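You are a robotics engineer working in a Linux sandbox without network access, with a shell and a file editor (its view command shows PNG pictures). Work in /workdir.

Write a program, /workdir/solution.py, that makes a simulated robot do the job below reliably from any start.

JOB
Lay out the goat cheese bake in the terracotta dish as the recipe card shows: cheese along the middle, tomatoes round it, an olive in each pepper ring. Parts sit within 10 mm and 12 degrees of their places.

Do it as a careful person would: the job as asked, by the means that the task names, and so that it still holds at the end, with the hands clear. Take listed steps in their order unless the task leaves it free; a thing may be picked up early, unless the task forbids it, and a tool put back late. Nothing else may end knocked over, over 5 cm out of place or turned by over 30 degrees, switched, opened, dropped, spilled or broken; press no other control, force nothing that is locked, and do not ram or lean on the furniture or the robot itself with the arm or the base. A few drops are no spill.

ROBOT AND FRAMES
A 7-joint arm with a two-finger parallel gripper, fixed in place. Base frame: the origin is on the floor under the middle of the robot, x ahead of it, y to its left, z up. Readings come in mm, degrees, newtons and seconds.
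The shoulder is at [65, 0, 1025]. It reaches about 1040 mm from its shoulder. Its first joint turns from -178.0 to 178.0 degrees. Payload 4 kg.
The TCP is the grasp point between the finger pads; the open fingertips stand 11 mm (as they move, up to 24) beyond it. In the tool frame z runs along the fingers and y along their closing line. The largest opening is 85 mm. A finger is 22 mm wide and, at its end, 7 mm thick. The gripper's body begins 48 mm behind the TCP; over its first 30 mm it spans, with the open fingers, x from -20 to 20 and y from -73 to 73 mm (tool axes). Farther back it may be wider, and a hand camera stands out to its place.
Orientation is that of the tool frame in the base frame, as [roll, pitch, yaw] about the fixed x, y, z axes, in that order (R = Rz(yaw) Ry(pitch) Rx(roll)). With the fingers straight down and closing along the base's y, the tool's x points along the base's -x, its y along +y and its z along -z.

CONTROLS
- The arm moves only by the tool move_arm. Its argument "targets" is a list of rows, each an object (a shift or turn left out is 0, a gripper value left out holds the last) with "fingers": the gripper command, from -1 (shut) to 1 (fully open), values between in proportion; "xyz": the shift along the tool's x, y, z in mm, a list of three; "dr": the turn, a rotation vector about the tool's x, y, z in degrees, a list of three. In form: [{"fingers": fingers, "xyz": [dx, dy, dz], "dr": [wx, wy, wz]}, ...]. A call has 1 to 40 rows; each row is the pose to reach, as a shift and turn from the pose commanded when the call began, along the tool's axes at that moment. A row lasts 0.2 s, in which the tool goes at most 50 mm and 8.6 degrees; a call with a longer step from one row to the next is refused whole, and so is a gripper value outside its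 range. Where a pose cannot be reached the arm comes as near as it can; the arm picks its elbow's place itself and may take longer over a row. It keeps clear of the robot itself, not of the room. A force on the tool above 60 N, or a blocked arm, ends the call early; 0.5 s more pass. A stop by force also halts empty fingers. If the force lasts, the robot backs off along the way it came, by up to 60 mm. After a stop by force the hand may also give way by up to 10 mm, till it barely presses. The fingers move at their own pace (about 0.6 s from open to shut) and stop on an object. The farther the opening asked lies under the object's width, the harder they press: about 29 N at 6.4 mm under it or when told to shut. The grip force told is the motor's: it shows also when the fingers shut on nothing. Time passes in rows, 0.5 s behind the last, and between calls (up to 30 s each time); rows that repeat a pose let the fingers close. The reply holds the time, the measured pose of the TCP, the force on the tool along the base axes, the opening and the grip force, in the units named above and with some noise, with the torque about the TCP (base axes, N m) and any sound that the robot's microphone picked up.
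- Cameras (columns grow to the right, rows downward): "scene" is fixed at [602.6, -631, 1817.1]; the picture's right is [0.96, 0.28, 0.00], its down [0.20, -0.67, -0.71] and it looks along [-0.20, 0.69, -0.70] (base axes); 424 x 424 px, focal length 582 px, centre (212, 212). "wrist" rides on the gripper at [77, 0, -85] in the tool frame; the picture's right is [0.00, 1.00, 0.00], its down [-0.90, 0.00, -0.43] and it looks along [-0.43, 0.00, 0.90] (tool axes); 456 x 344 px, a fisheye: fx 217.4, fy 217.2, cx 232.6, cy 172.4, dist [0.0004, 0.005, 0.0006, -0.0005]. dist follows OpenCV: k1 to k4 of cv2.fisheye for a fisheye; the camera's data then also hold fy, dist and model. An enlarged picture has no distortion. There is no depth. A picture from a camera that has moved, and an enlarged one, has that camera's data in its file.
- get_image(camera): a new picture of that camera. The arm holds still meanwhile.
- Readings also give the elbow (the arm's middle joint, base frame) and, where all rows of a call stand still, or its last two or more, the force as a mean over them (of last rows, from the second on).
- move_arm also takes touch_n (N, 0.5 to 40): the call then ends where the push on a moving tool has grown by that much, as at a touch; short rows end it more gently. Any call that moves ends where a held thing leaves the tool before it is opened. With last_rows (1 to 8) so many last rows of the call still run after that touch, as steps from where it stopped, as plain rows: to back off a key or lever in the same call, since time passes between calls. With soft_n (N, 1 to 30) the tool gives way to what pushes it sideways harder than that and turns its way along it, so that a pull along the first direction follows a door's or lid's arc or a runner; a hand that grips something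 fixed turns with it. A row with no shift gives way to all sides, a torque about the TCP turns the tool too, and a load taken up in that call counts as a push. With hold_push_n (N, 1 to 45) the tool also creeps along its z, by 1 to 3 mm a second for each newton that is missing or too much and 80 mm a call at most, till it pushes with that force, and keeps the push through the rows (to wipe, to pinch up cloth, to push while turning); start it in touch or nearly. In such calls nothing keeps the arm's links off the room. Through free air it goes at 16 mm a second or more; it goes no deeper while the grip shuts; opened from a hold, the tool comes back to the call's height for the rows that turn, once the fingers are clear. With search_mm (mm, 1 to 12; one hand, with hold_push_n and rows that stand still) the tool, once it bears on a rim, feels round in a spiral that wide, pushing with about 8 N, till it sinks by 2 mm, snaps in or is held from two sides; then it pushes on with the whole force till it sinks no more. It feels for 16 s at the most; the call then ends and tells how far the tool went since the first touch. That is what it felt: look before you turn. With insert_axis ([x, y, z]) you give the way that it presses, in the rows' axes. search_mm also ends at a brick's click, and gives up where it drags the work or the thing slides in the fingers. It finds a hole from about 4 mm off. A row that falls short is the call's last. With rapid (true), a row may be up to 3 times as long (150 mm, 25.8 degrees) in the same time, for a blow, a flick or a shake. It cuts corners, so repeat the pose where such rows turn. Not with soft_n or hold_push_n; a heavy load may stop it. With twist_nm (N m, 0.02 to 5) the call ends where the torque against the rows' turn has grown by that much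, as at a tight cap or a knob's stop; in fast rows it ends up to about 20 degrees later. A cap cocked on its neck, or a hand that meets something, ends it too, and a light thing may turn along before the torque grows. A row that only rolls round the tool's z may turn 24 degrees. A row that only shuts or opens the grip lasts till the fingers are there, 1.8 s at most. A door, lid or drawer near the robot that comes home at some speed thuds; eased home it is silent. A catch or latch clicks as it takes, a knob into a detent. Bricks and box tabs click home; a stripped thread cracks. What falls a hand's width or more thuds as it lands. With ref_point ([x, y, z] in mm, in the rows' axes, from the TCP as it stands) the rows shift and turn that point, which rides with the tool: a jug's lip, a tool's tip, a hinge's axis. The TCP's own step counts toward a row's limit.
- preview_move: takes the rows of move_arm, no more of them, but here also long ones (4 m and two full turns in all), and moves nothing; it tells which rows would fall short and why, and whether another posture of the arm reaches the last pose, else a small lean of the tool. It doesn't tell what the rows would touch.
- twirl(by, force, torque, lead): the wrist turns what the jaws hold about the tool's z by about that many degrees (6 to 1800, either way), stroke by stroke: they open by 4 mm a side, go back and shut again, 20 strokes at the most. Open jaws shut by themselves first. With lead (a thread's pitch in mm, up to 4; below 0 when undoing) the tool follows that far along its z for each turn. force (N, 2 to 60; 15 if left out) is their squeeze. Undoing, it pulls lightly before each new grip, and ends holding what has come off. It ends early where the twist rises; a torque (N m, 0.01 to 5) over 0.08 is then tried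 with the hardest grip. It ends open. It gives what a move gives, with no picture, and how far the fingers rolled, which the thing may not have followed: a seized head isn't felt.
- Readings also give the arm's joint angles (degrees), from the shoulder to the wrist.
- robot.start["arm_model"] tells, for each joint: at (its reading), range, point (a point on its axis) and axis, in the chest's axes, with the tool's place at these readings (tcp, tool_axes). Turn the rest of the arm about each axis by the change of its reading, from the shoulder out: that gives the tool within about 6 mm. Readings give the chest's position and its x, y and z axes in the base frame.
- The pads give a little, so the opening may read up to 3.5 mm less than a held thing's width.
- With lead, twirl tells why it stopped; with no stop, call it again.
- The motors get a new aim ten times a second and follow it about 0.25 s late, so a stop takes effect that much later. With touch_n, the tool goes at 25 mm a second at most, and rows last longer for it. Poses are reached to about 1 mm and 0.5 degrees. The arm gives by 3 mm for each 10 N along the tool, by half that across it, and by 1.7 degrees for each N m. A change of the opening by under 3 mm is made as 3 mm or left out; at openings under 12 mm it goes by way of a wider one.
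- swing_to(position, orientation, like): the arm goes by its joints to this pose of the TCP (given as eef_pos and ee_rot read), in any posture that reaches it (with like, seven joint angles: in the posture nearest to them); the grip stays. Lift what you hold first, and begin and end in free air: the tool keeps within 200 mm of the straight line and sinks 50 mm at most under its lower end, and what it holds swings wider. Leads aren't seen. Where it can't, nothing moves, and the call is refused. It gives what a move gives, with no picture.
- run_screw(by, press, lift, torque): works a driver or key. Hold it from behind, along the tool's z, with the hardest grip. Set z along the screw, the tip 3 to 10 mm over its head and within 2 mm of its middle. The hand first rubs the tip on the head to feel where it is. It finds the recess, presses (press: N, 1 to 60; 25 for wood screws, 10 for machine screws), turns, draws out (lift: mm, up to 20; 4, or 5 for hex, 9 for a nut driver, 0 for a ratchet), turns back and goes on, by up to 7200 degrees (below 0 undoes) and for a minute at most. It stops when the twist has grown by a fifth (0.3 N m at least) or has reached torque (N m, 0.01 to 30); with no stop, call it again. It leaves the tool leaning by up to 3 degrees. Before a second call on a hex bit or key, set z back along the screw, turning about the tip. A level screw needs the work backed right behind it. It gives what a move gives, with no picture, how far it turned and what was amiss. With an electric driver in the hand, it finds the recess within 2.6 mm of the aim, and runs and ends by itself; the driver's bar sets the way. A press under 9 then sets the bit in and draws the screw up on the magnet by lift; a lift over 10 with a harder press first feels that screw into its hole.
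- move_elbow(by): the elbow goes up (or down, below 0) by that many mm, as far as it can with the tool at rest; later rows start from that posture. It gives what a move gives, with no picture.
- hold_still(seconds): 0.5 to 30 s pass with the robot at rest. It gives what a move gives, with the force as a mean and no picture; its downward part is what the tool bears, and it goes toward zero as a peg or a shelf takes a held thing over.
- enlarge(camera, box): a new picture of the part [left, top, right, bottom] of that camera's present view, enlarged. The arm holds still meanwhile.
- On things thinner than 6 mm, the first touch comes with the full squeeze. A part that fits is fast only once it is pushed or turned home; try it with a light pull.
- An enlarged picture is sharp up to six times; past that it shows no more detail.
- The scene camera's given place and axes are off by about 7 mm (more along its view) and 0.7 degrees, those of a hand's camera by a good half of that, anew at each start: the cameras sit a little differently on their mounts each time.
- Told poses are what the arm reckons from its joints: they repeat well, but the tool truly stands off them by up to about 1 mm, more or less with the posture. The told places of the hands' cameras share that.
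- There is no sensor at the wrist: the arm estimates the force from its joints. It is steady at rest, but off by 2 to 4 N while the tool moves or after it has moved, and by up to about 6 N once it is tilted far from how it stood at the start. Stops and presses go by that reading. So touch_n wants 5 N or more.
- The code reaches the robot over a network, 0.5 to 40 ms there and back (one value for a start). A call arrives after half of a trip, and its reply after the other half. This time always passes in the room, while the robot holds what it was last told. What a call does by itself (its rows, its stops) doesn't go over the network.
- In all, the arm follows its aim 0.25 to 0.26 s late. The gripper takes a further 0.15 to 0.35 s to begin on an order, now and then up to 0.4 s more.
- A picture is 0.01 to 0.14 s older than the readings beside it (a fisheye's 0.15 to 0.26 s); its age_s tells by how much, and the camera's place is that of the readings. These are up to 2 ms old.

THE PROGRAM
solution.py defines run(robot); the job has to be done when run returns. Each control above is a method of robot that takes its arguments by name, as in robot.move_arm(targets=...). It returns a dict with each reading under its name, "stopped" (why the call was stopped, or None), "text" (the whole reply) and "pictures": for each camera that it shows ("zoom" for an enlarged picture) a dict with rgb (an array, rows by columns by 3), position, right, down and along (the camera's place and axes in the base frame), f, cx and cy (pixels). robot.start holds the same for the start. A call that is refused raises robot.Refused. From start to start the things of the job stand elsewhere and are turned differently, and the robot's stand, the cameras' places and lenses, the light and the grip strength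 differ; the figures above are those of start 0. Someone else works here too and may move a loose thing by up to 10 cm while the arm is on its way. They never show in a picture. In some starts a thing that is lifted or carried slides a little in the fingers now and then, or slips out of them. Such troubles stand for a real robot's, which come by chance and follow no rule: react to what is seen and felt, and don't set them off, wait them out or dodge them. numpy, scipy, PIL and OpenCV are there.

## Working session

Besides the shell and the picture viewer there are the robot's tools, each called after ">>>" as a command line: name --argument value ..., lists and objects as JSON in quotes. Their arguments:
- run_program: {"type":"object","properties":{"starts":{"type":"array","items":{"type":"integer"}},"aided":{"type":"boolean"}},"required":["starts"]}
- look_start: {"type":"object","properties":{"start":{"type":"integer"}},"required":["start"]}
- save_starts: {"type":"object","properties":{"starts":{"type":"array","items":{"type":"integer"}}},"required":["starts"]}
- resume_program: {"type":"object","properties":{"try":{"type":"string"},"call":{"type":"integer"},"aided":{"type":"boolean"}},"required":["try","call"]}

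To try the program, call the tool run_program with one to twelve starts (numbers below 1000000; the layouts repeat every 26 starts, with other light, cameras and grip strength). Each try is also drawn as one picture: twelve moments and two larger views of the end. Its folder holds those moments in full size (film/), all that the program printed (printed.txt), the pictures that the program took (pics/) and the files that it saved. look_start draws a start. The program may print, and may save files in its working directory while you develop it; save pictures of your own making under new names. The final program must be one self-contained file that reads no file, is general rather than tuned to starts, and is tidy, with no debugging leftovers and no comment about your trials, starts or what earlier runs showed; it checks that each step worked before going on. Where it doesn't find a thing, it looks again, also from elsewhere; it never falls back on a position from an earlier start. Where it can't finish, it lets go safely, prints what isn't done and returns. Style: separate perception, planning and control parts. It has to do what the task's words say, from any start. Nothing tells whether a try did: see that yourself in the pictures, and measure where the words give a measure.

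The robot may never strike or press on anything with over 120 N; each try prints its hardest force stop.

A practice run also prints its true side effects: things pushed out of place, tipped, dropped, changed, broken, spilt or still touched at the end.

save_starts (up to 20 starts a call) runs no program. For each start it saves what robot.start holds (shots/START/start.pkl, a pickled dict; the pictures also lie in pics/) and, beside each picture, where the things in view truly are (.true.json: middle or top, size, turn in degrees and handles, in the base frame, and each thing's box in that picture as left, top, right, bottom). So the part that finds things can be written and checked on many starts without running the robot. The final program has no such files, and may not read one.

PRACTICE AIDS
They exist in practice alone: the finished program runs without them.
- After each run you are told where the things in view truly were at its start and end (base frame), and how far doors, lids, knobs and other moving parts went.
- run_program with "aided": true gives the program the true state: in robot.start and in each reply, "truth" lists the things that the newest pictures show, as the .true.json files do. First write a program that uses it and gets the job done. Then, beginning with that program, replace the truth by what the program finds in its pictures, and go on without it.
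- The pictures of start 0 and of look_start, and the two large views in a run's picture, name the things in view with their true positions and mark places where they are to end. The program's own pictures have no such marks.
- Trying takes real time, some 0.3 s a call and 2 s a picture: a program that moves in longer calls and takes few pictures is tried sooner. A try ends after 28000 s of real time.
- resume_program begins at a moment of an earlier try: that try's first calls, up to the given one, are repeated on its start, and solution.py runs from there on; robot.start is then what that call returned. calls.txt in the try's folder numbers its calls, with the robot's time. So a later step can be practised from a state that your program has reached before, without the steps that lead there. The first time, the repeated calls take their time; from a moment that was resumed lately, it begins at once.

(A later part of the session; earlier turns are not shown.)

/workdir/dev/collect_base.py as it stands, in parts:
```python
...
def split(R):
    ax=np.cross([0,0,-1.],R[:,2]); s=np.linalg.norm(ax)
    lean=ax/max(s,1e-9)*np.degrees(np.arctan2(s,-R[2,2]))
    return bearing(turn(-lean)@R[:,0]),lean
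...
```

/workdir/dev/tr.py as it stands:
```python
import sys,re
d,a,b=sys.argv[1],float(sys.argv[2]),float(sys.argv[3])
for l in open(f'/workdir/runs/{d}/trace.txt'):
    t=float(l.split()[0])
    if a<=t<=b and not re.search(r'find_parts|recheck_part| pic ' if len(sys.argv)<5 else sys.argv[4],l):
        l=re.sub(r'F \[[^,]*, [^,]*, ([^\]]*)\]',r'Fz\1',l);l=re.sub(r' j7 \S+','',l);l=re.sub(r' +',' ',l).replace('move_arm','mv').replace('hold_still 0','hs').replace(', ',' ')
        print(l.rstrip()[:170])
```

>>> run_program --starts '[12,17,19,21,22,23]' --aided true

```text
start 12: the program ran to its end; ended at 958 s after 664 calls; force stops 0; side effects: none; picture: runs/034_start12/film.png
truly, at the start (base frame, mm): terracotta dish middle [491.0, 81.0, 762.0], turned 180.0 degrees; plum tomato middle [362.0, 428.0, 760.0], turned 0.0 degrees; plum tomato middle [357.0, 338.0, 760.0], turned 7.0 degrees; plum tomato middle [447.0, 424.0, 760.0], turned 4.0 degrees; plum tomato middle [442.0, 334.0, 760.0], turned -9.0 degrees; plum tomato middle [532.0, 420.0, 760.0], turned -8.0 degrees; plum tomato middle [527.0, 330.0, 760.0], turned 6.0 degrees; goat cheese round middle [303.0, -198.0, 762.0], turned 7.0 degrees; pepper ring middle [627.0, -277.0, 745.0], turned 110.0 degrees; black olive middle [251.0, -222.0, 748.0], turned -92.0 degrees; goat cheese round middle [262.0, -5.0, 750.0], turned 33.0 degrees; pepper ring middle [331.0, -106.0, 745.0], turned -55.0 degrees; black olive middle [271.0, -414.0, 748.0], turned -161.0 degrees; goat cheese round middle [371.0, -429.0, 750.0], turned 54.0 degrees; pepper ring middle [517.0, -183.0, 757.0], turned -69.0 degrees; black olive middle [398.0, -258.0, 760.0], turned 23.0 degrees
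truly, at the end (base frame, mm): terracotta dish middle [491.0, 81.0, 762.0], turned 180.0 degrees; plum tomato middle [565.0, 135.0, 768.0], turned -18.0 degrees; plum tomato middle [415.0, 28.0, 768.0], turned -19.0 degrees; plum tomato middle [565.0, 28.0, 768.0], turned 16.0 degrees; plum tomato middle [415.0, 135.0, 768.0], turned 15.0 degrees; plum tomato middle [490.0, 141.0, 768.0], turned -1.0 degrees; plum tomato middle [489.0, 17.0, 768.0], turned 0.0 degrees; goat cheese round middle [549.0, 82.0, 761.0], turned 52.0 degrees; pepper ring middle [430.0, 81.0, 776.0], turned -76.0 degrees; black olive middle [489.0, 78.0, 780.0], turned -5.0 degrees; goat cheese round middle [431.0, 81.0, 761.0], turned -171.0 degrees; pepper ring middle [490.0, 81.0, 776.0], turned -27.0 degrees; black olive middle [551.0, 79.0, 779.0], turned -174.0 degrees; goat cheese round middle [490.0, 81.0, 761.0], turned 143.0 degrees; pepper ring middle [550.0, 80.0, 776.0], turned 31.0 degrees; black olive middle [431.0, 80.0, 780.0], turned -5.0 degrees
Trying again: stopped on the way: stopped in row 8: the held thing left the tool; the commanded pose is now the measured one.
Trying again: stopped on the way: stopped in row 16: the held thing left the tool; the commanded pose is now the measured one.
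The bake is laid out.

start 17: the program ran to its end; ended at 3731 s after 1830 calls; force stops 0; side effects: bake tomato broken; bake tomato broken; picture: runs/034_start17/film.png
truly, at the start (base frame, mm): terracotta dish middle [309.0, 413.0, 762.0], turned -46.0 degrees; plum tomato middle [-16.0, 611.0, 760.0], turned 49.0 degrees; plum tomato middle [49.0, 548.0, 760.0], turned 55.0 degrees; plum tomato middle [44.0, 672.0, 760.0], turned 52.0 degrees; plum tomato middle [108.0, 609.0, 760.0], turned 39.0 degrees; plum tomato middle [103.0, 733.0, 760.0], turned 41.0 degrees; plum tomato middle [167.0, 670.0, 760.0], turned 55.0 degrees; goat cheese round middle [518.0, -55.0, 756.0], turned -35.0 degrees; pepper ring middle [317.0, 178.0, 745.0], turned 112.0 degrees; black olive middle [570.0, -21.0, 748.0], turned -36.0 degrees; goat cheese round middle [569.0, 149.0, 762.0], turned 139.0 degrees; pepper ring middle [416.0, 22.0, 745.0], turned 14.0 degrees; black olive middle [539.0, 75.0, 760.0], turned 161.0 degrees; goat cheese round middle [226.0, 253.0, 750.0], turned 7.0 degrees; pepper ring middle [672.0, 1.0, 745.0], turned -123.0 degrees; black olive middle [583.0, 335.0, 748.0], turned -1.0 degrees
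truly, at the end (base frame, mm): terracotta dish middle [309.0, 413.0, 762.0], turned -46.0 degrees; plum tomato middle [219.0, 429.0, 768.0], turned -62.0 degrees; plum tomato middle [49.0, 548.0, 760.0], turned 56.0 degrees; plum tomato middle [43.0, 674.0, 760.0], turned 45.0 degrees; plum tomato middle [401.0, 396.0, 768.0], turned -63.0 degrees; plum tomato middle [354.0, 457.0, 768.0], turned -45.0 degrees; plum tomato middle [295.0, 504.0, 768.0], turned -29.0 degrees; goat cheese round middle [349.0, 369.0, 761.0], turned 40.0 degrees; pepper ring middle [268.0, 455.0, 776.0], turned 141.0 degrees; black olive middle [252.0, 497.0, 760.0], turned 150.0 degrees; goat cheese round middle [310.0, 412.0, 761.0], turned -146.0 degrees; pepper ring middle [352.0, 369.0, 776.0], turned 88.0 degrees; black olive middle [268.0, 453.0, 780.0], turned 132.0 degrees; goat cheese round middle [271.0, 453.0, 761.0], turned 6.0 degrees; pepper ring middle [310.0, 412.0, 776.0], turned -33.0 degrees; black olive middle [311.0, 411.0, 780.0], turned 131.0 degrees
one was seen.
Trying again: the tomato could not be made out.
Trying again: the tomato could not be made out.
Trying again: the tomato could not be made out.
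Trying again: the tomato could not be made out.
Trying again: no tomato lies where one was seen.
Trying again: the tomato could not be made out.
Trying again: the tomato could not be made out.
Trying again: the tomato could not be made out.
Trying again: no tomato lies where one was seen.
Trying again: the tomato could not be made out.
Trying again: the tomato could not be made out.
Trying again: the tomato could not be made out.
Trying again: no tomato lies where one was seen.
Trying again: the tomato could not be made out.
Trying again: the tomato could not be made out.
Trying again: the fingers did not get hold of the tomato.
Trying again: no tomato lies where one was seen.
Trying again: the tomato could not be made out.
Trying again: the tomato could not be made out.
Trying again: the tomato could not be made out.
Trying again: no tomato lies where one was seen.
Trying again: the tomato could not be made out.
Trying again: the tomato could not be made out.
Trying again: the tomato could not be made out.
Trying again: no tomato lies where one was seen.
Trying again: the tomato could not be made out.
Trying again: the tomato could not be made out.
Trying again: the tomato could not be made out.
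Trying again: no tomato lies where one was seen.
Trying again: the tomato could not be made out.
Trying again: the olive at (60, 0) in the dish is not there.
Trying again: no olive lies where one was seen.
Trying again: no olive lies where one was seen.
Trying again: no olive lies where one was seen.
Trying again: no olive lies where one was seen.
Trying again: no olive lies where one was seen.
Trying again: no olive lies where one was seen.
Trying again: no olive lies where one was seen.
Trying again: no olive lies where one was seen.
Trying again: no olive lies where one was seen.
Trying again: no olive lies where one was seen.
Trying again: no olive lies where one was seen.
Trying again: no olive lies where one was seen.
Trying again: no olive lies where one was seen.
Trying again: no olive lies where one was seen.
Trying again: no olive lies where one was seen.
Trying again: no olive lies where one was seen.
Trying again: no olive lies where one was seen.
Trying again: no olive lies where one was seen.
Not done: tomato at (74, -51) in the dish; tomato at (0, -61) in the dish; olive at (60, 0) in the dish

start 19: the program ran to its end; ended at 1611 s after 872 calls; force stops 0; side effects: none; picture: runs/034_start19/film.png
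truly, at the start (base frame, mm): terracotta dish middle [362.0, 333.0, 762.0], turned 21.0 degrees; plum tomato middle [81.0, 548.0, 760.0], turned 68.0 degrees; plum tomato middle [162.0, 509.0, 760.0], turned 74.0 degrees; plum tomato middle [117.0, 624.0, 760.0], turned 71.0 degrees; plum tomato middle [199.0, 586.0, 760.0], turned 58.0 degrees; plum tomato middle [154.0, 701.0, 760.0], turned 60.0 degrees; plum tomato middle [235.0, 663.0, 760.0], turned 74.0 degrees; goat cheese round middle [678.0, 106.0, 762.0], turned -123.0 degrees; pepper ring middle [788.0, 213.0, 745.0], turned -111.0 degrees; black olive middle [431.0, 117.0, 748.0], turned -63.0 degrees; goat cheese round middle [670.0, -88.0, 757.0], turned -100.0 degrees; pepper ring middle [609.0, 285.0, 745.0], turned -54.0 degrees; black olive middle [528.0, -26.0, 748.0], turned -67.0 degrees; goat cheese round middle [834.0, 48.0, 750.0], turned -88.0 degrees; pepper ring middle [588.0, 188.0, 755.0], turned -166.0 degrees; black olive middle [735.0, 262.0, 748.0], turned 27.0 degrees
truly, at the end (base frame, mm): terracotta dish middle [362.0, 333.0, 762.0], turned 21.0 degrees; plum tomato middle [271.0, 356.0, 768.0], turned 37.0 degrees; plum tomato middle [412.0, 410.0, 768.0], turned 4.0 degrees; plum tomato middle [312.0, 257.0, 768.0], turned 4.0 degrees; plum tomato middle [339.0, 392.0, 768.0], turned 21.0 degrees; plum tomato middle [384.0, 277.0, 768.0], turned 21.0 degrees; plum tomato middle [449.0, 310.0, 768.0], turned 38.0 degrees; goat cheese round middle [415.0, 357.0, 761.0], turned -88.0 degrees; pepper ring middle [362.0, 334.0, 776.0], turned -75.0 degrees; black olive middle [305.0, 313.0, 780.0], turned 16.0 degrees; goat cheese round middle [362.0, 334.0, 761.0],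 turned -19.0 degrees; pepper ring middle [305.0, 311.0, 776.0], turned -54.0 degrees; black olive middle [363.0, 334.0, 780.0], turned 18.0 degrees; goat cheese round middle [307.0, 312.0, 761.0], turned -7.0 degrees; pepper ring middle [418.0, 356.0, 776.0], turned 134.0 degrees; black olive middle [347.0, 289.0, 760.0], turned -159.0 degrees
Trying again: the tomato has moved.
Trying again: the olive at (60, 0) in the dish is not there.
Trying again: no olive was found.
Trying again: no olive was found.
Trying again: no olive was found.
Trying again: no olive was found.
Trying again: no olive was found.
Trying again: no olive was found.
Trying again: no olive was found.
Trying again: no olive was found.
Trying again: no olive was found.
Trying again: no olive was found.
Trying again: no olive was found.
Trying again: no olive was found.
Trying again: no olive was found.
Trying again: no olive was found.
Trying again: no olive was found.
Trying again: no olive was found.
Trying again: no olive was found.
Trying again: no olive was found.
Not done: olive at (60, 0) in the dish

start 21: the program ran to its end; ended at 1563 s after 857 calls; force stops 0; side effects: none; picture: runs/034_start21/film.png
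truly, at the start (base frame, mm): terracotta dish middle [271.0, 444.0, 762.0], turned 47.0 degrees; plum tomato middle [14.0, 635.0, 760.0], turned 52.0 degrees; plum tomato middle [82.0, 577.0, 760.0], turned 59.0 degrees; plum tomato middle [69.0, 700.0, 760.0], turned 56.0 degrees; plum tomato middle [138.0, 641.0, 760.0], turned 43.0 degrees; plum tomato middle [125.0, 764.0, 760.0], turned 45.0 degrees; plum tomato middle [193.0, 706.0, 760.0], turned 58.0 degrees; goat cheese round middle [261.0, 189.0, 750.0], turned -101.0 degrees; pepper ring middle [529.0, 267.0, 757.0], turned 33.0 degrees; black olive middle [509.0, 119.0, 760.0], turned -16.0 degrees; goat cheese round middle [348.0, 136.0, 762.0], turned 58.0 degrees; pepper ring middle [651.0, 16.0, 745.0], turned 108.0 degrees; black olive middle [571.0, 239.0, 760.0], turned 138.0 degrees; goat cheese round middle [411.0, 183.0, 762.0], turned 71.0 degrees; pepper ring middle [560.0, 366.0, 745.0], turned 123.0 degrees; black olive middle [522.0, 49.0, 760.0], turned -13.0 degrees
truly, at the end (base frame, mm): terracotta dish middle [271.0, 444.0, 762.0], turned 47.0 degrees; plum tomato middle [257.0, 352.0, 768.0], turned 30.0 degrees; plum tomato middle [226.0, 486.0, 768.0], turned 47.0 degrees; plum tomato middle [361.0, 461.0, 768.0], turned 64.0 degrees; plum tomato middle [315.0, 402.0, 768.0], turned 47.0 degrees; plum tomato middle [182.0, 426.0, 768.0], turned 67.0 degrees; plum tomato middle [284.0, 535.0, 768.0], turned 32.0 degrees; goat cheese round middle [231.0, 404.0, 761.0], turned -84.0 degrees; pepper ring middle [313.0, 487.0, 776.0], turned 79.0 degrees; black olive middle [339.0, 528.0, 760.0], turned 60.0 degrees; goat cheese round middle [271.0, 445.0, 761.0], turned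 90.0 degrees; pepper ring middle [272.0, 444.0, 776.0], turned 169.0 degrees; black olive middle [273.0, 443.0, 780.0], turned -137.0 degrees; goat cheese round middle [311.0, 487.0, 761.0], turned 103.0 degrees; pepper ring middle [230.0, 400.0, 776.0], turned -174.0 degrees; black olive middle [228.0, 403.0, 780.0], turned 40.0 degrees
Trying again: the olive at (60, 0) in the dish is not there.
Trying again: no olive was found.
Trying again: no olive was found.
Trying again: no olive was found.
Trying again: no olive was found.
Trying again: no olive was found.
Trying again: no olive was found.
Trying again: no olive was found.
Trying again: no olive was found.
Trying again: no olive was found.
Trying again: no olive was found.
Trying again: no olive was found.
Trying again: no olive was found.
Trying again: no olive was found.
Trying again: no olive was found.
Trying again: no olive was found.
Trying again: no olive was found.
Trying again: no olive was found.
Trying again: no olive was found.
Not done: olive at (60, 0) in the dish

start 22: the program ran to its end; ended at 1625 s after 894 calls; force stops 0; side effects: none; picture: runs/034_start22/film.png
truly, at the start (base frame, mm): terracotta dish middle [342.0, 258.0, 762.0], turned 133.0 degrees; plum tomato middle [107.0, 548.0, 760.0], turned 43.0 degrees; plum tomato middle [165.0, 479.0, 760.0], turned 50.0 degrees; plum tomato middle [172.0, 603.0, 760.0], turned 47.0 degrees; plum tomato middle [230.0, 534.0, 760.0], turned 34.0 degrees; plum tomato middle [237.0, 658.0, 760.0], turned 35.0 degrees; plum tomato middle [295.0, 589.0, 760.0], turned 49.0 degrees; goat cheese round middle [587.0, 125.0, 762.0], turned 114.0 degrees; pepper ring middle [622.0, -146.0, 745.0], turned -134.0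 degrees; black olive middle [532.0, -26.0, 760.0], turned -74.0 degrees; goat cheese round middle [713.0, -71.0, 750.0], turned 27.0 degrees; pepper ring middle [667.0, 302.0, 745.0], turned -62.0 degrees; black olive middle [529.0, -109.0, 748.0], turned -4.0 degrees; goat cheese round middle [603.0, 6.0, 762.0], turned 95.0 degrees; pepper ring middle [537.0, 321.0, 745.0], turned -133.0 degrees; black olive middle [750.0, 106.0, 760.0], turned 15.0 degrees
truly, at the end (base frame, mm): terracotta dish middle [342.0, 258.0, 762.0], turned 133.0 degrees; plum tomato middle [387.0, 299.0, 768.0], turned -47.0 degrees; plum tomato middle [433.0, 240.0, 768.0], turned -63.0 degrees; plum tomato middle [330.0, 350.0, 768.0], turned -31.0 degrees; plum tomato middle [351.0, 165.0, 768.0], turned -32.0 degrees; plum tomato middle [297.0, 214.0, 768.0], turned -47.0 degrees; plum tomato middle [251.0, 273.0, 768.0], turned -64.0 degrees; goat cheese round middle [384.0, 215.0, 761.0], turned 97.0 degrees; pepper ring middle [342.0, 258.0, 776.0], turned -76.0 degrees; black olive middle [303.0, 301.0, 780.0], turned 131.0 degrees; goat cheese round middle [302.0, 300.0, 761.0], turned 120.0 degrees; pepper ring middle [383.0, 213.0, 776.0], turned 28.0 degrees; black olive middle [343.0, 258.0, 780.0], turned -50.0 degrees; goat cheese round middle [341.0, 258.0, 761.0], turned 94.0 degrees; pepper ring middle [302.0, 301.0, 776.0], turned -62.0 degrees; black olive middle [345.0, 305.0, 759.0], turned -74.0 degrees
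Trying again: the tomato slipped out.
Trying again: the olive at (60, 0) in the dish is not there.
Trying again: no olive was found.
Trying again: no olive was found.
Trying again: no olive was found.
Trying again: no olive was found.
Trying again: no olive was found.
Trying again: no olive was found.
Trying again: no olive was found.
Trying again: no olive was found.
Trying again: no olive was found.
Trying again: no olive was found.
Trying again: no olive was found.
Trying again: no olive was found.
Trying again: no olive was found.
Trying again: no olive was found.
Trying again: no olive was found.
Trying again: no olive was found.
Trying again: no olive was found.
Trying again: no olive was found.
Not done: olive at (60, 0) in the dish

start 23: the program ran to its end; ended at 1587 s after 853 calls; force stops 0; side effects: none; picture: runs/034_start23/film.png
truly, at the start (base frame, mm): terracotta dish middle [352.0, 397.0, 762.0], turned 61.0 degrees; plum tomato middle [-3.0, 612.0, 760.0], turned 50.0 degrees; plum tomato middle [63.0, 551.0, 760.0], turned 57.0 degrees; plum tomato middle [55.0, 675.0, 760.0], turned 54.0 degrees; plum tomato middle [121.0, 614.0, 760.0], turned 41.0 degrees; plum tomato middle [112.0, 737.0, 760.0], turned 43.0 degrees; plum tomato middle [179.0, 676.0, 760.0], turned 56.0 degrees; goat cheese round middle [371.0, 91.0, 756.0], turned 142.0 degrees; pepper ring middle [671.0, 135.0, 757.0], turned 35.0 degrees; black olive middle [290.0, 136.0, 748.0], turned -100.0 degrees; goat cheese round middle [564.0, 170.0, 762.0], turned -88.0 degrees; pepper ring middle [754.0, 227.0, 745.0], turned 8.0 degrees; black olive middle [417.0, 134.0, 760.0], turned -40.0 degrees; goat cheese round middle [659.0, 257.0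, 750.0], turned 80.0 degrees; pepper ring middle [599.0, 37.0, 757.0], turned -144.0 degrees; black olive middle [424.0, 34.0, 748.0], turned -6.0 degrees
truly, at the end (base frame, mm): terracotta dish middle [352.0, 397.0, 762.0], turned 61.0 degrees; plum tomato middle [434.0, 437.0, 768.0], turned 78.0 degrees; plum tomato middle [341.0, 489.0, 768.0], turned 45.0 degrees; plum tomato middle [299.0, 426.0, 768.0], turned 62.0 degrees; plum tomato middle [362.0, 308.0, 768.0], turned 42.0 degrees; plum tomato middle [407.0, 368.0, 768.0], turned 61.0 degrees; plum tomato middle [270.0, 357.0, 768.0], turned 78.0 degrees; goat cheese round middle [352.0, 397.0, 761.0], turned 175.0 degrees; pepper ring middle [381.0, 451.0, 776.0], turned 95.0 degrees; black olive middle [352.0, 395.0, 780.0], turned -121.0 degrees; goat cheese round middle [377.0, 450.0, 761.0], turned -40.0 degrees; pepper ring middle [323.0, 345.0, 776.0], turned 53.0 degrees; black olive middle [326.0, 343.0, 780.0], turned 56.0 degrees; goat cheese round middle [323.0, 347.0, 761.0], turned 98.0 degrees; pepper ring middle [352.0, 397.0, 776.0], turned -81.0 degrees; black olive middle [270.0, 290.0, 759.0], turned -150.0 degrees
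Trying again: the olive at (60, 0) in the dish is not there.
Trying again: no olive was found.
Trying again: no olive was found.
Trying again: no olive was found.
Trying again: no olive was found.
Trying again: no olive was found.
Trying again: no olive was found.
Trying again: no olive was found.
Trying again: no olive was found.
Trying again: no olive was found.
Trying again: no olive was found.
Trying again: no olive was found.
Trying again: no olive was found.
Trying again: no olive was found.
Trying again: no olive was found.
Trying again: no olive was found.
Trying again: no olive was found.
Trying again: no olive was found.
Trying again: no olive was found.
Not done: olive at (60, 0) in the dish
```

```bash
cd /workdir; grep -n 'FILL\|TROUBLE' runs/034_start17/trace.txt | head -30 | cut -c1-130
```

```text
30:  41.1 ==== FILL cheese round at (-60, 0) in the dish after call 24
73:  85.5 ==== FILL cheese round at (0, 0) in the dish after call 49
120: 122.7 ==== FILL cheese round at (60, 0) in the dish after call 76
177: 181.9 ==== FILL tomato at (-74, 51) in the dish after call 109
202: 206.2 TROUBLE the tomato slipped out
216: 211.6 ==== FILL tomato at (-74, 51) in the dish after call 130
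239: 235.8 TROUBLE the fingers did not get hold of the tomato
266: 266.2 ==== FILL tomato at (-74, 51) in the dish after call 158
314: 304.5 ==== FILL tomato at (74, 51) in the dish after call 184
364: 355.9 ==== FILL tomato at (0, 61) in the dish after call 210
413: 396.8 ==== FILL tomato at (-74, -51) in the dish after call 236
437: 433.2 TROUBLE the fingers did not get hold of the tomato
455: 439.4 ==== FILL tomato at (-74, -51) in the dish after call 256
464: 447.6 TROUBLE the tomato could not be made out
493: 476.3 ==== FILL tomato at (-74, -51) in the dish after call 275
547: 539.1 ==== FILL tomato at (74, -51) in the dish after call 303
555: 546.8 TROUBLE the tomato could not be made out
573: 552.0 ==== FILL tomato at (74, -51) in the dish after call 313
581: 559.0 TROUBLE the tomato could not be made out
611: 588.0 ==== FILL tomato at (74, -51) in the dish after call 331
619: 593.9 TROUBLE the tomato could not be made out
637: 598.4 ==== FILL tomato at (74, -51) in the dish after call 341
645: 604.9 TROUBLE the tomato could not be made out
675: 631.5 ==== FILL tomato at (74, -51) in the dish after call 359
692: 661.9 TROUBLE no tomato lies where one was seen
710: 667.6 ==== FILL tomato at (74, -51) in the dish after call 375
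727: 699.7 TROUBLE no tomato lies where one was seen
757: 728.4 ==== FILL tomato at (74, -51) in the dish after call 399
780: 761.0 TROUBLE the tomato could not be made out
798: 766.6 ==== FILL tomato at (74, -51) in the dish after call 419
```

```bash
cd /workdir; python3 dev/tr.py 034_start17 181 240 'find_parts| pic |recheck_part [cp]' | cut -c1-175; echo; python3 dev/tr.py 034_start17 396 448 'find_parts| pic |recheck_part [cp]'| cut -c1-175 | head -24
```

```text
 181.9 #108 mv 6 [362.0 301.5 946.8] Fz0.1 op 85.3/85.0 g 0.0
 181.9 measure_part cheese [351.7 369.7 761.3] yaw 0 tilt 0 sc 0.62 | err [ 0.7 -0.3 0.3] dyaw 0 truetilt 0
 181.9 RESULT cheese round at (60 0) in the dish [0.9 0. ]
 181.9 ==== FILL tomato at (-74 51) in the dish after call 109
 186.3 #110 mv 17 [45.0 595.8 918.0] Fz0.3 op 85.3/85.0 g 0.0
 188.1 #113 mv 6 [145.9 599.2 917.1] Fz0.5 op 85.3/85.0 g 0.1
 188.1 measure_part tomato [ 44.3 671.5 760.5] yaw 52 tilt 0 sc 0.82 | err [ 0.3 -0.5 0.5] dyaw 0 truetilt 0
 188.1 plan_transfer w 38.5 open 54.5 cost 2.0/13.7 pick tilt 0 tw -40 put tilt 0 tw -94 room 14.8 1.1 nb 5
 191.3 #115 mv 9 [44.2 671.8 833.0] Fz0.7 op 54.5/54.5 g 0.1
 192.4 #116 mv 3 [44.3 671.7 833.1] Fz0.3 op 54.5/54.5 g 0.0
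 192.4 recheck_part tomato [ 45. 672.1 760.7] yaw 53 tilt 0 sc 0.88 | err [1. 0.1 0.7] dyaw 1 truetilt 0
 195.8 #118 mv 14 T [44.0 671.1 777.5] Fz0.7 op 54.5/54.5 g 0.1
 198.1 #119 mv 3 [44.1 671.1 777.6] Fz0.8 op 33.6/33.1 g 0.9 stopped in row 3: the held thing left the tool; the commande
 199.1 #120 hs [44.0 671.1 777.6] Fz1.0 op 33.6/33.1 g 1.4 HELD [ 0.8 -0.5 17.6] yaw -0 tilt 1
 200.6 #121 mv 5 [44.0 671.4 785.5] Fz1.5 op 32.8/33.1 g 0.1
 202.2 #122 mv 5 [44.2 670.6 836.9] Fz0.9 op 32.8/33.1 g 0.1
 203.7 #123 mv 3 [44.1 670.6 836.9] Fz0.9 op 38.9/38.3 g 0.0
 204.7 #124 hs [44.1 670.6 836.9] Fz0.8 op 38.9/38.3 g 0.1
 206.2 #125 mv 5 [44.2 670.9 877.3] Fz0.0 op 38.9/38.3 g 0.1
 206.2 TROUBLE the tomato slipped out
 209.8 #126 mv 15 [275.5 353.2 946.3] Fz1.6 op 85.3/85.0 g 0.0
 209.8 measure_dish [309.5 411.8] -45.6 | err [ 0.5 -1.2] 0.4 sup 0.93
 211.6 #129 mv 6 [361.7 302.3 947.4] Fz0.9 op 85.3/85.0 g 0.0
 211.6 ==== FILL tomato at (-74 51) in the dish after call 130
 216.6 #131 mv 20 [113.1 636.7 916.6] Fz-1.1 op 85.3/85.0 g 0.2
 218.4 #134 mv 6 [64.3 547.0 915.9] Fz-0.1 op 85.3/85.0 g 0.1
 218.4 measure_part tomato [ 41.9 671.8 760.5] yaw -138 tilt 0 sc 0.47 | err [-1.1 -0.2 0.5] dyaw 170 truetilt 1
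 218.4 plan_transfer w 38.5 open 54.5 cost 2.0/13.3 pick tilt 0 tw -50 put tilt 0 tw 86 room 17.9 1.1 nb 5
 224.3 #136 mv 22 [42.1 671.6 831.9] Fz1.4 op 54.5/54.5 g 0.0
 225.4 #137 mv 3 [42.1 671.9 833.1] Fz-0.4 op 54.5/54.5 g 0.1
 225.4 recheck_part tomato [ 43.6 671.8 760.5] yaw -137 tilt 0 sc 0.44 | err [ 0.6 -0.2 0.5] dyaw 171 truetilt 1
 228.8 #139 mv 14 T [41.9 671.4 777.8] Fz0.5 op 54.5/54.5 g 0.0
 230.7 #140 mv 3 [41.6 671.4 777.9] Fz2.3 op 33.1/33.1 g 0.6 stopped in row 3: the held thing left the tool; the commande
 231.8 #141 hs [41.6 671.4 778.1] Fz2.0 op 33.1/33.1 g 0.0
 233.3 #142 mv 3 [41.5 671.4 778.0] Fz2.1 op 38.9/38.6 g 0.1
 234.3 #143 hs [41.5 671.4 778.1] Fz2.1 op 38.9/38.6 g 0.1
 235.8 #144 mv 5 [41.7 671.3 818.0] Fz0.1 op 38.9/38.6 g 0.0
 235.8 TROUBLE the fingers did not get hold of the tomato
 237.2 #145 mv 4 [41.8 671.2 852.8] Fz0.1 op 38.9/38.6 g 0.0

 396.8 #235 mv 6 [362.1 302.3 947.0] Fz0.3 op 85.3/85.0 g 0.1
 396.8 recheck_part tomato [296.5 502.8 767.1] yaw -30 tilt 0 sc 0.82 | err [ 0.5 -1.2 -0.9] dyaw -1 truetilt 0
 396.8 recheck_part tomato [401.4 395.4 767.4] yaw -63 tilt 0 sc 0.87 | err [ 0.4 -0.6 -0.6] dyaw -0 truetilt 0
 396.8 recheck_part tomato [354.4 456.1 767.3] yaw -46 tilt 0 sc 0.86 | err [ 0.4 -0.9 -0.7] dyaw -1 truetilt 0
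 396.8 measure_part tomato [354.4 456.1 767.8] yaw -46 tilt 0 sc 0.86 | err [ 0.4 -0.9 -0.2] dyaw -1 truetilt 0
 396.8 RESULT tomato at (0 61) in the dish [2.1 0. ]
 396.8 ==== FILL tomato at (-74 -51) in the dish after call 236
 400.8 #237 mv 14 [54.1 475.4 915.9] Fz0.7 op 85.3/85.0 g 0.0
 402.7 #240 mv 6 [154.5 477.7 917.9] Fz1.8 op 85.3/85.0 g 0.0
 402.7 measure_part tomato [ 49.7 547.8 760.5] yaw 55 tilt 0 sc 0.80 | err [ 0.7 -0.2 0.5] dyaw 0 truetilt 0
 402.7 plan_transfer w 38.5 open 54.5 cost 3.0/24.4 pick tilt 8 tw -40 put tilt 8 tw -136 room 15.5 -1.1 nb 1
 402.7 plan_detour 4 w 38.5 open 54.5 cost 0.0/30.3 pick tilt 0 tw -37 put tilt 0 tw 88 room 14.2 26.9 nb 1
 421.7 #242 mv 10 [43.0 539.6 834.5] Fz0.4 op 54.5/54.5 g 0.1
 422.8 #243 mv 3 [44.1 538.6 833.5] Fz0.3 op 54.5/54.5 g 0.1
 422.8 recheck_part tomato [ 49.8 548.1 760.6] yaw 56 tilt 0 sc 0.87 | err [0.8 0.1 0.6] dyaw 1 truetilt 0
 426.2 #245 mv 14 T [48.8 546.1 779.3] Fz0.3 op 54.5/54.5 g 0.1
 428.2 #246 mv 3 [48.9 546.1 779.5] Fz0.6 op 42.3/33.1 g 1.0 stopped in row 3: the held thing left the tool; the commande HELD [-1.2 -1. 19.5] yaw 1 tilt 2
 429.3 #247 hs [48.9 546.2 779.6] Fz0.7 op 32.8/33.1 g 0.1
 430.6 #248 mv 3 [48.9 546.2 779.6] Fz0.6 op 38.9/38.3 g 0.0
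 431.6 #249 hs [48.9 546.2 779.6] Fz0.8 op 38.9/38.3 g 0.0
 433.2 #250 mv 5 [45.6 541.8 819.1] Fz0.3 op 38.9/38.3 g 0.1
 433.2 TROUBLE the fingers did not get hold of the tomato
 434.5 #251 mv 4 [45.2 541.0 853.0] Fz0.7 op 38.9/38.3 g 0.3
 437.6 #252 mv 13 [275.4 353.9 947.3] Fz-0.3 op 85.3/85.0 g 0.0
```

```bash
cd /workdir; cat dev/grips.py | head -30; cat > dev/t_grip.py <<'E'
import re,glob,sys
for d in sorted(sum([glob.glob(p) for p in sys.argv[1:]],[])):
    L=open(d+'/trace.txt').read().split('\n');out={};kind=None
    for i,l in enumerate(L):
        m=re.search(r'recheck_part (\w+)',l)
        if m and ' pick' in L[i-1]:
            G=[re.search(r'op (\S+)/(\S+) g (\S+)',x) for x in L[i+1:i+5]]
            if all(G[:3]) and 'hold_still' in L[i+3]: out.setdefault(m[1][0],[]).append('%s%s/%s'%('!' if 'left' in L[i+2] else '',G[2][1],G[2][3]))
    print(d[5:],*['%s: '%k+' '.join(v[:7]) for k,v in out.items() if k in 'to'],'| c',*out.get('c',[])[:1],'p',*out.get('p',[])[:1])
E
python3 dev/t_grip.py 'runs/030_*' 'runs/034_*'; grep -h 'side effects' -r runs/*/printed.txt | head
```

```text
import sys,re
for d in sys.argv[1:]:
    on=False;out=''
    for l in open(f'/workdir/runs/{d}/trace.txt'):
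        if 'plan_transfer' in l: out=l.split()[0]+' w'+l.split()[3]+': ';state=0
        elif out and ' T ' in l and state==0: state=1
        elif out and state==1 and 'move_arm' in l:
            m=re.search(r'move_arm (\d+).*op ([\d.]+)/([\d.]+) g ([\d.]+)',l)
            if m[1]!='3': print(out+f'| lift {m[2]} {m[4]}');out=''
            elif float(m[2])<float(m[3])+3 : out+=f'{m[3]}>{m[2]}:{m[4]}{"!" if "left" in l else ""} '
030_start1 t: 36.0/5.4 36.0/4.7 36.3/6.7 36.0/5.5 36.3/8.3 36.3/6.9 o: 17.1/8.0 17.1/7.2 20.7/6.9 16.8/7.6 | c 47.7/5.7 p 39.3/7.5
030_start10 t: 36.0/8.9 36.0/7.4 36.5/9.0 35.7/7.1 36.0/8.1 36.0/8.6 36.5/8.8 o: 16.8/10.9 17.1/10.8 16.8/10.4 | c 47.3/5.8 p 38.3/6.6
030_start11 t: 36.4/8.6 36.0/6.5 36.4/9.4 36.4/6.9 36.0/6.5 36.7/8.1 o: 16.8/10.1 17.2/8.2 17.2/8.5 | c 47.6/5.3 p 38.8/6.4
030_start12 t: 36.0/4.5 36.0/5.8 36.4/7.5 36.0/5.7 36.0/6.0 36.4/7.4 o: 17.2/7.8 17.2/7.6 17.2/7.6 | c 47.2/3.2 p 39.2/6.2
030_start13 t: 35.6/6.2 35.6/5.9 36.5/8.4 35.6/6.3 35.1/6.0 35.6/6.7 o: 16.7/10.6 16.5/9.2 16.7/9.1 | c 47.2/6.6 p 38.3/7.1
030_start14 t: 35.7/10.2 35.7/10.2 35.7/7.8 34.5/6.9 34.8/7.2 36.0/11.7 o: 16.8/16.5 21.2/13.3 16.8/16.5 16.8/16.0 | c 47.3/11.1 p 38.9/11.1
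030_start16 t: 36.0/7.7 36.0/8.3 36.0/7.9 36.4/11.1 36.0/8.4 36.0/8.3 o: 16.8/11.8 14.4/4.7 !12.5/0.1 12.7/4.5 !12.7/4.0 13.6/0.4 14.0/0.8 | c 47.6/7.4 p 38.4/6.2
030_start4 t: 36.0/7.4 36.0/6.1 37.2/10.2 36.3/7.0 36.3/7.8 36.3/7.7 o: 16.8/10.1 20.7/9.0 16.8/9.3 16.8/8.4 | c 47.7/5.8 p 39.3/8.6
030_start5 t: 35.3/8.1 35.6/10.2 36.0/11.2 36.0/9.1 34.4/5.6 35.6/8.4 o: 16.7/16.0 16.7/15.5 19.3/12.6 16.7/14.7 | c 47.5/12.1 p 38.3/8.5
030_start6 t: 35.2/8.9 35.2/11.3 35.6/12.9 35.6/7.3 35.6/13.3 36.0/12.0 o: 16.8/16.3 16.8/16.4 15.9/10.4 16.8/13.0 | c 47.6/8.2 p 38.4/7.8
030_start8 t: 35.5/11.1 35.2/7.3 36.0/9.7 36.0/9.9 35.5/9.4 35.5/8.9 o: 16.8/14.1 !12.8/0.0 13.3/2.3 16.8/13.4 13.6/2.0 16.8/14.4 | c 47.6/9.5 p 38.8/10.4
030_start9 t: 36.4/5.8 36.0/4.9 36.4/6.5 36.0/6.0 36.7/7.4 36.4/6.9 o: 17.3/7.2 17.3/8.2 17.7/3.2 16.7/6.7 !13.6/0.7 | c 47.6/5.0 p 39.1/6.7
034_start12 t: 36.0/7.2 36.4/6.8 36.4/7.9 36.0/6.8 36.4/5.8 36.8/7.0 o: 16.8/8.3 17.2/8.5 17.2/6.8 17.2/7.2 17.2/7.5 16.8/6.4 16.8/6.2 | c 47.2/3.2 p 39.2/6.5
034_start17 t: !33.6/1.4 !33.1/0.0 35.7/13.0 35.7/9.9 35.7/11.4 !32.8/0.1 35.1/11.3 o: 16.5/16.6 16.5/16.7 16.5/13.7 16.8/17.8 16.8/16.2 | c 47.3/11.0 p 38.3/10.9
034_start19 t: 36.1/8.5 36.1/9.0 36.3/11.8 36.1/7.9 36.1/5.9 36.3/12.2 o: 16.8/12.7 16.8/11.9 16.3/12.6 16.8/12.3 16.3/9.6 | c 47.1/5.6 p 38.9/9.3
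034_start21 t: 36.0/7.4 35.5/6.9 36.4/10.0 36.0/8.9 35.5/6.2 36.4/9.7 o: 16.8/11.3 16.8/11.4 16.8/9.7 16.8/11.6 16.8/10.9 | c 47.2/6.0 p 38.4/7.7
034_start22 t: 36.0/7.5 35.5/7.3 36.5/10.4 36.0/8.0 36.0/10.7 !34.0/1.5 36.5/11.1 o: 16.8/11.5 16.8/11.2 16.8/11.6 16.8/11.5 16.8/12.5 | c 47.5/8.2 p 38.5/5.9
034_start23 t: 36.5/8.4 36.1/7.0 36.5/9.0 35.0/4.7 36.1/7.7 36.1/7.6 o: 16.7/11.4 16.7/11.0 16.7/12.0 16.3/9.3 16.7/12.0 | c 47.5/7.1 p 38.8/8.6
```

```bash
cd /workdir; grep -n ' pic ' runs/034_start17/trace.txt | awk '$2>186 && $2<226 || $2>420 && $2<448' | cut -c1-60 | tr '\n' ';'; cat dev/pic.py; cat dev/exp9.py dev/exp10.py | head -70
```

```text
179: 186.3   #111 pic 39 inspect;181: 186.3   #112 pic 40 inspect;183: 188.1   #114 pic 41 inspect;192: 192.4   #117 pic 42 pick;204: 209.8   #127 pic 43 view_dish;206: 209.8   #128 pic 44 view_dish;208: 211.6   #130 pic 45 view_dish;218: 216.6   #132 pic 46 inspect;220: 216.6   #133 pic 47 inspect;222: 218.4   #135 pic 48 inspect;231: 225.4   #138 pic 49 pick;429: 422.8   #244 pic 84 pick;440: 437.6   #253 pic 85 view_dish;442: 437.6   #254 pic 86 view_dish;444: 439.4   #256 pic 87 view_dish;457: 444.6   #258 pic 88 inspect;459: 444.6   #259 pic 89 inspect;462: 447.6   #262 pic 90 inspect;import sys,pickle,numpy as np,cv2
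sys.path.insert(0,'/workdir/dev')
from PIL import Image
d=sys.argv[1];L=pickle.load(open(f'/workdir/runs/{d}/log.pkl','rb'))
cols=int(sys.argv[2]);S=int(sys.argv[3]);idx=[]
for a in sys.argv[4:]:
    idx+= [int(a)] if a.isdigit() else [i for i,e in enumerate(L) if e['tag']==a]
rows=(len(idx)+cols-1)//cols
W=np.zeros((rows*S,cols*S,3),np.uint8)
for k,i in enumerate(idx):
    im=L[i]['cam']['rgb'];s=S/max(im.shape[:2]);im=cv2.resize(im,None,fx=s,fy=s,interpolation=cv2.INTER_AREA if s<1 else cv2.INTER_CUBIC)[:S,:S].copy()
    cv2.putText(im,f"{i} {L[i]['tag']}",(3,14),0,.45,(255,255,0),1)
    W[k//cols*S:k//cols*S+im.shape[0],k%cols*S:k%cols*S+im.shape[1]]=im
Image.fromarray(W).save('/workdir/view/a.png')
def run(robot):
    x=X(robot);arm=x.arm;arm.rise(1075)
    card=find_card(View.of(robot.start['pictures']['scene']));x.around=Surroundings(card)
    T=robot.start['truth'];log=open('trace.txt','w')
    def say(*a): print(*a,file=log,flush=True)
    def fingers(o,n=3):
        arm.aimed_opening=o;arm.reading=robot.move_arm(targets=[{'fingers':o/42.5-1}]*n);return x.st()
    def look(t,w,low=5,pre=14):
        arm.rise(850);arm.aimed_opening=w+pre
        for _ in range(2):
            x.go(x.down(t['centre'],max(850,t['foot_top_z'][0]+90),t['yaw']));x.see();t=x.thing(t['name'],t['centre'])
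        return t
    def near(name): return sorted((t for t in T if name in t['name'] and (t['tilt']<5 or name=='olive')),key=lambda t:abs(spacing(t['centre'],SHOULDER)-470))
    # wall probe
    d=near('dish')[0]
    for (px,py,yaw),low in product(((-74,51,16.5),(74,-51,16.5),(0,61,0)),(9,13,17)):
        d=look(d,41,pre=0);D=Frame.level(*d['centre'][:2],740,d['yaw'])
        F=D@Frame.level(px,py,0,yaw);n=F.axes[:,1]*np.sign(py)
        p=x.down(F.origin-n*8,SAUCE_Z+low+fingertip(41),F.yaw);x.go(p.shifted(UP*70));arm.slide(p,10)
        out=[]
        for k in range(-2,9,1):
            arm.slide(p.shifted(n*(8+k)),2);x.wait(.5);out.append('%.1f:%.0f'%((arm.pose.origin-F.origin)@n,-np.dot(arm.reading['contact_force'],n)))
        far=(arm.pose.origin-F.origin)@n
        arm.slide(p,4);arm.rise(850);x.see();e=x.thing('dish',d['centre'])
        say('wall',px,py,low,'pushed %.1f'%(np.subtract(e['centre'],d['centre'])@n),'far %.1f'%far,' '.join(out))
    ring=look(near('ring')[0],41);p=x.down(ring['centre'],ring['foot_top_z'][0]+2+fingertip(41),ring['yaw']);arm.slide(p,8);fingers(36.4);arm.rise(850)
    ch=near('cheese')[0];x.go(x.down(ch['centre'],850,0));x.see();ch=x.thing('cheese',ch['centre']);top=ch['foot_top_z'][0]+20
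    arm.slide(x.down(ch['centre'],top+2.3+fingertip(41),0),6);fingers(50);arm.rise(850)
    olives=near('olive');o=olives.pop(0);home=None;rng=np.random.default_rng(int(d['centre'][0]))
    for k in range(18):
        low=(3.5,5.5,7)[k%3];gap=(4.5,9)[k//3%2]
        o=look(o,17.6);home=home or o;floor=740 if o['centre'][2]<754 else 752
        p=x.down(o['centre'],floor+low+fingertip(17),o['yaw']+rng.normal()*3);arm.slide(p,8);x.wait(.5);z=arm.pose.origin[2]-p.origin[2];s=fingers(13.7);arm.rise(840)
        x.go(x.down(ch['centre'],850,0));x.see();ring=x.thing('ring',ch['centre']);h=x.thing('olive',arm.pose.outer([0,0,24]))
        s+=' z%.1f held %s y%.0f t%.0f (was %.0f)'%(z,arm.pose.inner(h['centre']),wrap(h['yaw']-arm.pose.yaw,180),h['tilt'],o['tilt'])
        q=x.down(ring['centre'],top+11.2+fingertip(17),0);arm.slide(q.shifted(UP*20),15);arm.slide(q,4);x.wait(.5);fingers(16.7+gap);arm.slide(q.shifted(UP*50),10);x.see();o=x.thing('olive',ring['centre'])
        s+=' | put %s y%.0f t%.0f'%(q.inner(o['centre'])[:2],wrap(o['yaw']-q.yaw,180),o['tilt'])
        for tips in (11,10.5,10.2):
            arm.aimed_opening=26;p=x.down(o['centre'],top+tips+fingertip(16),o['yaw']);arm.slide(p.shifted(UP*20),15);arm.slide(p,4);x.wait(.5);s+=' | out '+fingers(13.0)+' dz%.1f'%(arm.pose.origin[2]-p.origin[2])
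            arm.slide(p.shifted(UP*50),8);x.see();o=x.thing('olive',arm.pose.outer([0,0,24]))
            if arm.holding: break
            fingers(26)
        say(low,gap,s,'OK' if arm.holding else 'FAIL')
        if not arm.holding:
            ring=x.thing('ring',ch['centre']);arm.aimed_opening=55;p=x.down(ring['centre'],top+2+fingertip(41),0);arm.slide(p.shifted(UP*30));arm.slide(p,8);fingers(36.4);arm.rise(850)
            ch=near('cheese')[1+len(olives)%2];x.go(x.down(ch['centre'],850,0));x.see();ch=x.thing('cheese',ch['centre']);top=ch['foot_top_z'][0]+20
            arm.slide(x.down(ch['centre'],top+2.3+fingertip(41),0),6);fingers(50);arm.rise(850)
            continue
        arm.rise(840);x.go(x.down(home['centre'],840,home['yaw']));arm.slide(x.down(home['centre'],home['foot_top_z'][0]+11.5+fingertip(16),home['yaw']),6);fingers(26);o=home
def run(robot):
    x=X(robot);arm=x.arm;arm.aimed_opening=33.1
    D=Frame.level(259,515,740,48)
    def st(tag):
        T=arm.reading.get('truth') or x.truth;x.truth=T;c=x.thing('cheese',D.outer([-60,0,0]));t=x.thing('tomato',arm.pose.origin)
        print(tag,D.inner(arm.pose.origin),'%.1f'%arm.opening,'ch',D.inner(c['centre'])[:2],'to',D.inner(t['centre']))
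    x.see();st('start');p=arm.pose
    for z in (805,797,792,787,783.5):
        arm.slide(Frame(np.array([169.3,495.6,z]),p.axes),4);st('down')
    for o in (39.5,42.4,46,50):
        arm.open_to(o);st('open')
        if o>42: print('   ',arm.reading['contact_force'])
    arm.slide(backed(arm.pose,40),15);st('up')
```

```bash
cd /workdir; python3 dev/pic.py 034_start17 4 300 42 47 48 49 84 89 90 86; n=$(grep -n 'op 34.0/33.1' runs/034_start22/trace.txt | head -1 | cut -d: -f1); sed -n "$((n-3)),$((n+8))p" runs/034_start22/trace.txt | cut -c1-200; grep -A8 'FILL tomato' runs/034_start22/trace.txt | grep measure_part | cut -c1-120
```

```text
 385.8 recheck_part tomato [237.  489.3 760.4] yaw 19 tilt 0 sc 0.51 | err [ 2.   1.3 -0.6] dyaw 2 truetilt 117
 389.1   #249 move_arm 14 T [237.1, 489.5, 777.2] F [-0.6, 0.1, 0.3] op 54.5/54.5 g 0.1 j7 85,48,26,-31  
 391.4   #250 move_arm 3  [237.1, 489.5, 777.7] F [-0.8, 0.1, 0.4] op 42.0/33.1 g 1.7 j7 85,48,26,-31 stopped in row 3: the held thing left the tool; the commande HELD [-3.1  2.7 16.7] yaw -2 tilt 117
 392.4   #251 hold_still 0  [237.3, 489.5, 777.7] F [-0.7, 0.1, 0.3] op 34.0/33.1 g 1.5 j7 85,48,26,-31  HELD [-3.3  2.7 16.7] yaw -2 tilt 117
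 393.7   #252 move_arm 4  [237.2, 488.7, 785.6] F [0.3, -0.2, -0.2] op 34.0/33.1 g 1.8 j7 85,47,26,-31  HELD [-2.9  2.  16.6] yaw -2 tilt 117
 395.2   #253 move_arm 5  [237.4, 490.2, 837.1] F [0.2, 0.5, -0.5] op 34.0/33.1 g 1.2 j7 86,42,28,-33  HELD [-2.3  2.7 17.1] yaw -2 tilt 117
 399.2   #254 move_arm 17  [354.8, 165.7, 836.5] F [0.2, 0.1, 0.0] op 34.0/33.1 g 1.4 j7 60,27,41,-27  HELD [-3.   2.5 16.5] yaw -2 tilt 117
 399.2   #255 pic 84 transfer
 399.2 measure_dish [342.4 257.3] -46.2 | err [ 0.4 -0.7] 0.8 sup 0.86
 402.7   #256 move_arm 15 T [355.0, 165.9, 785.7] F [-0.1, -0.7, 0.4] op 34.0/33.1 g 1.5 j7 53,34,33,-20  HELD [-2.9  2.8 16.7] yaw -2 tilt 117
 404.2   #257 move_arm 3  [355.3, 167.0, 785.8] F [0.8, 1.6, 0.3] op 39.2/39.5 g 0.0 j7 53,34,32,-19  
 405.2   #258 hold_still 0  [355.2, 166.9, 785.8] F [0.8, 1.6, 0.5] op 39.2/39.5 g 0.1 j7 53,34,32,-19  
 188.8 measure_part tomato [172.8 602.9 760.5] yaw 47 tilt 0 sc 0.79 | err [ 0.8 -0.1  0.5] dyaw -0 truetilt 0
 227.3 measure_part tomato [166.  479.5 760.5] yaw 50 tilt 0 sc 0.80 | err [1.  0.5 0.5] dyaw -0 truetilt 0
 270.3 measure_part tomato [108.  548.1 760.5] yaw 43 tilt 0 sc 0.79 | err [1.  0.1 0.5] dyaw 0 truetilt 0
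 308.9 measure_part tomato [295.7 588.7 760.5] yaw 49 tilt 0 sc 0.79 | err [ 0.7 -0.3  0.5] dyaw -0 truetilt 0
 347.9 measure_part tomato [230.7 534.1 760.5] yaw 34 tilt 0 sc 0.78 | err [0.7 0.1 0.5] dyaw -0 truetilt 0
 420.1 measure_part tomato [237.6 658.1 760.5] yaw 36 tilt 0 sc 0.78 | err [0.6 0.1 0.5] dyaw 1 truetilt 0
```

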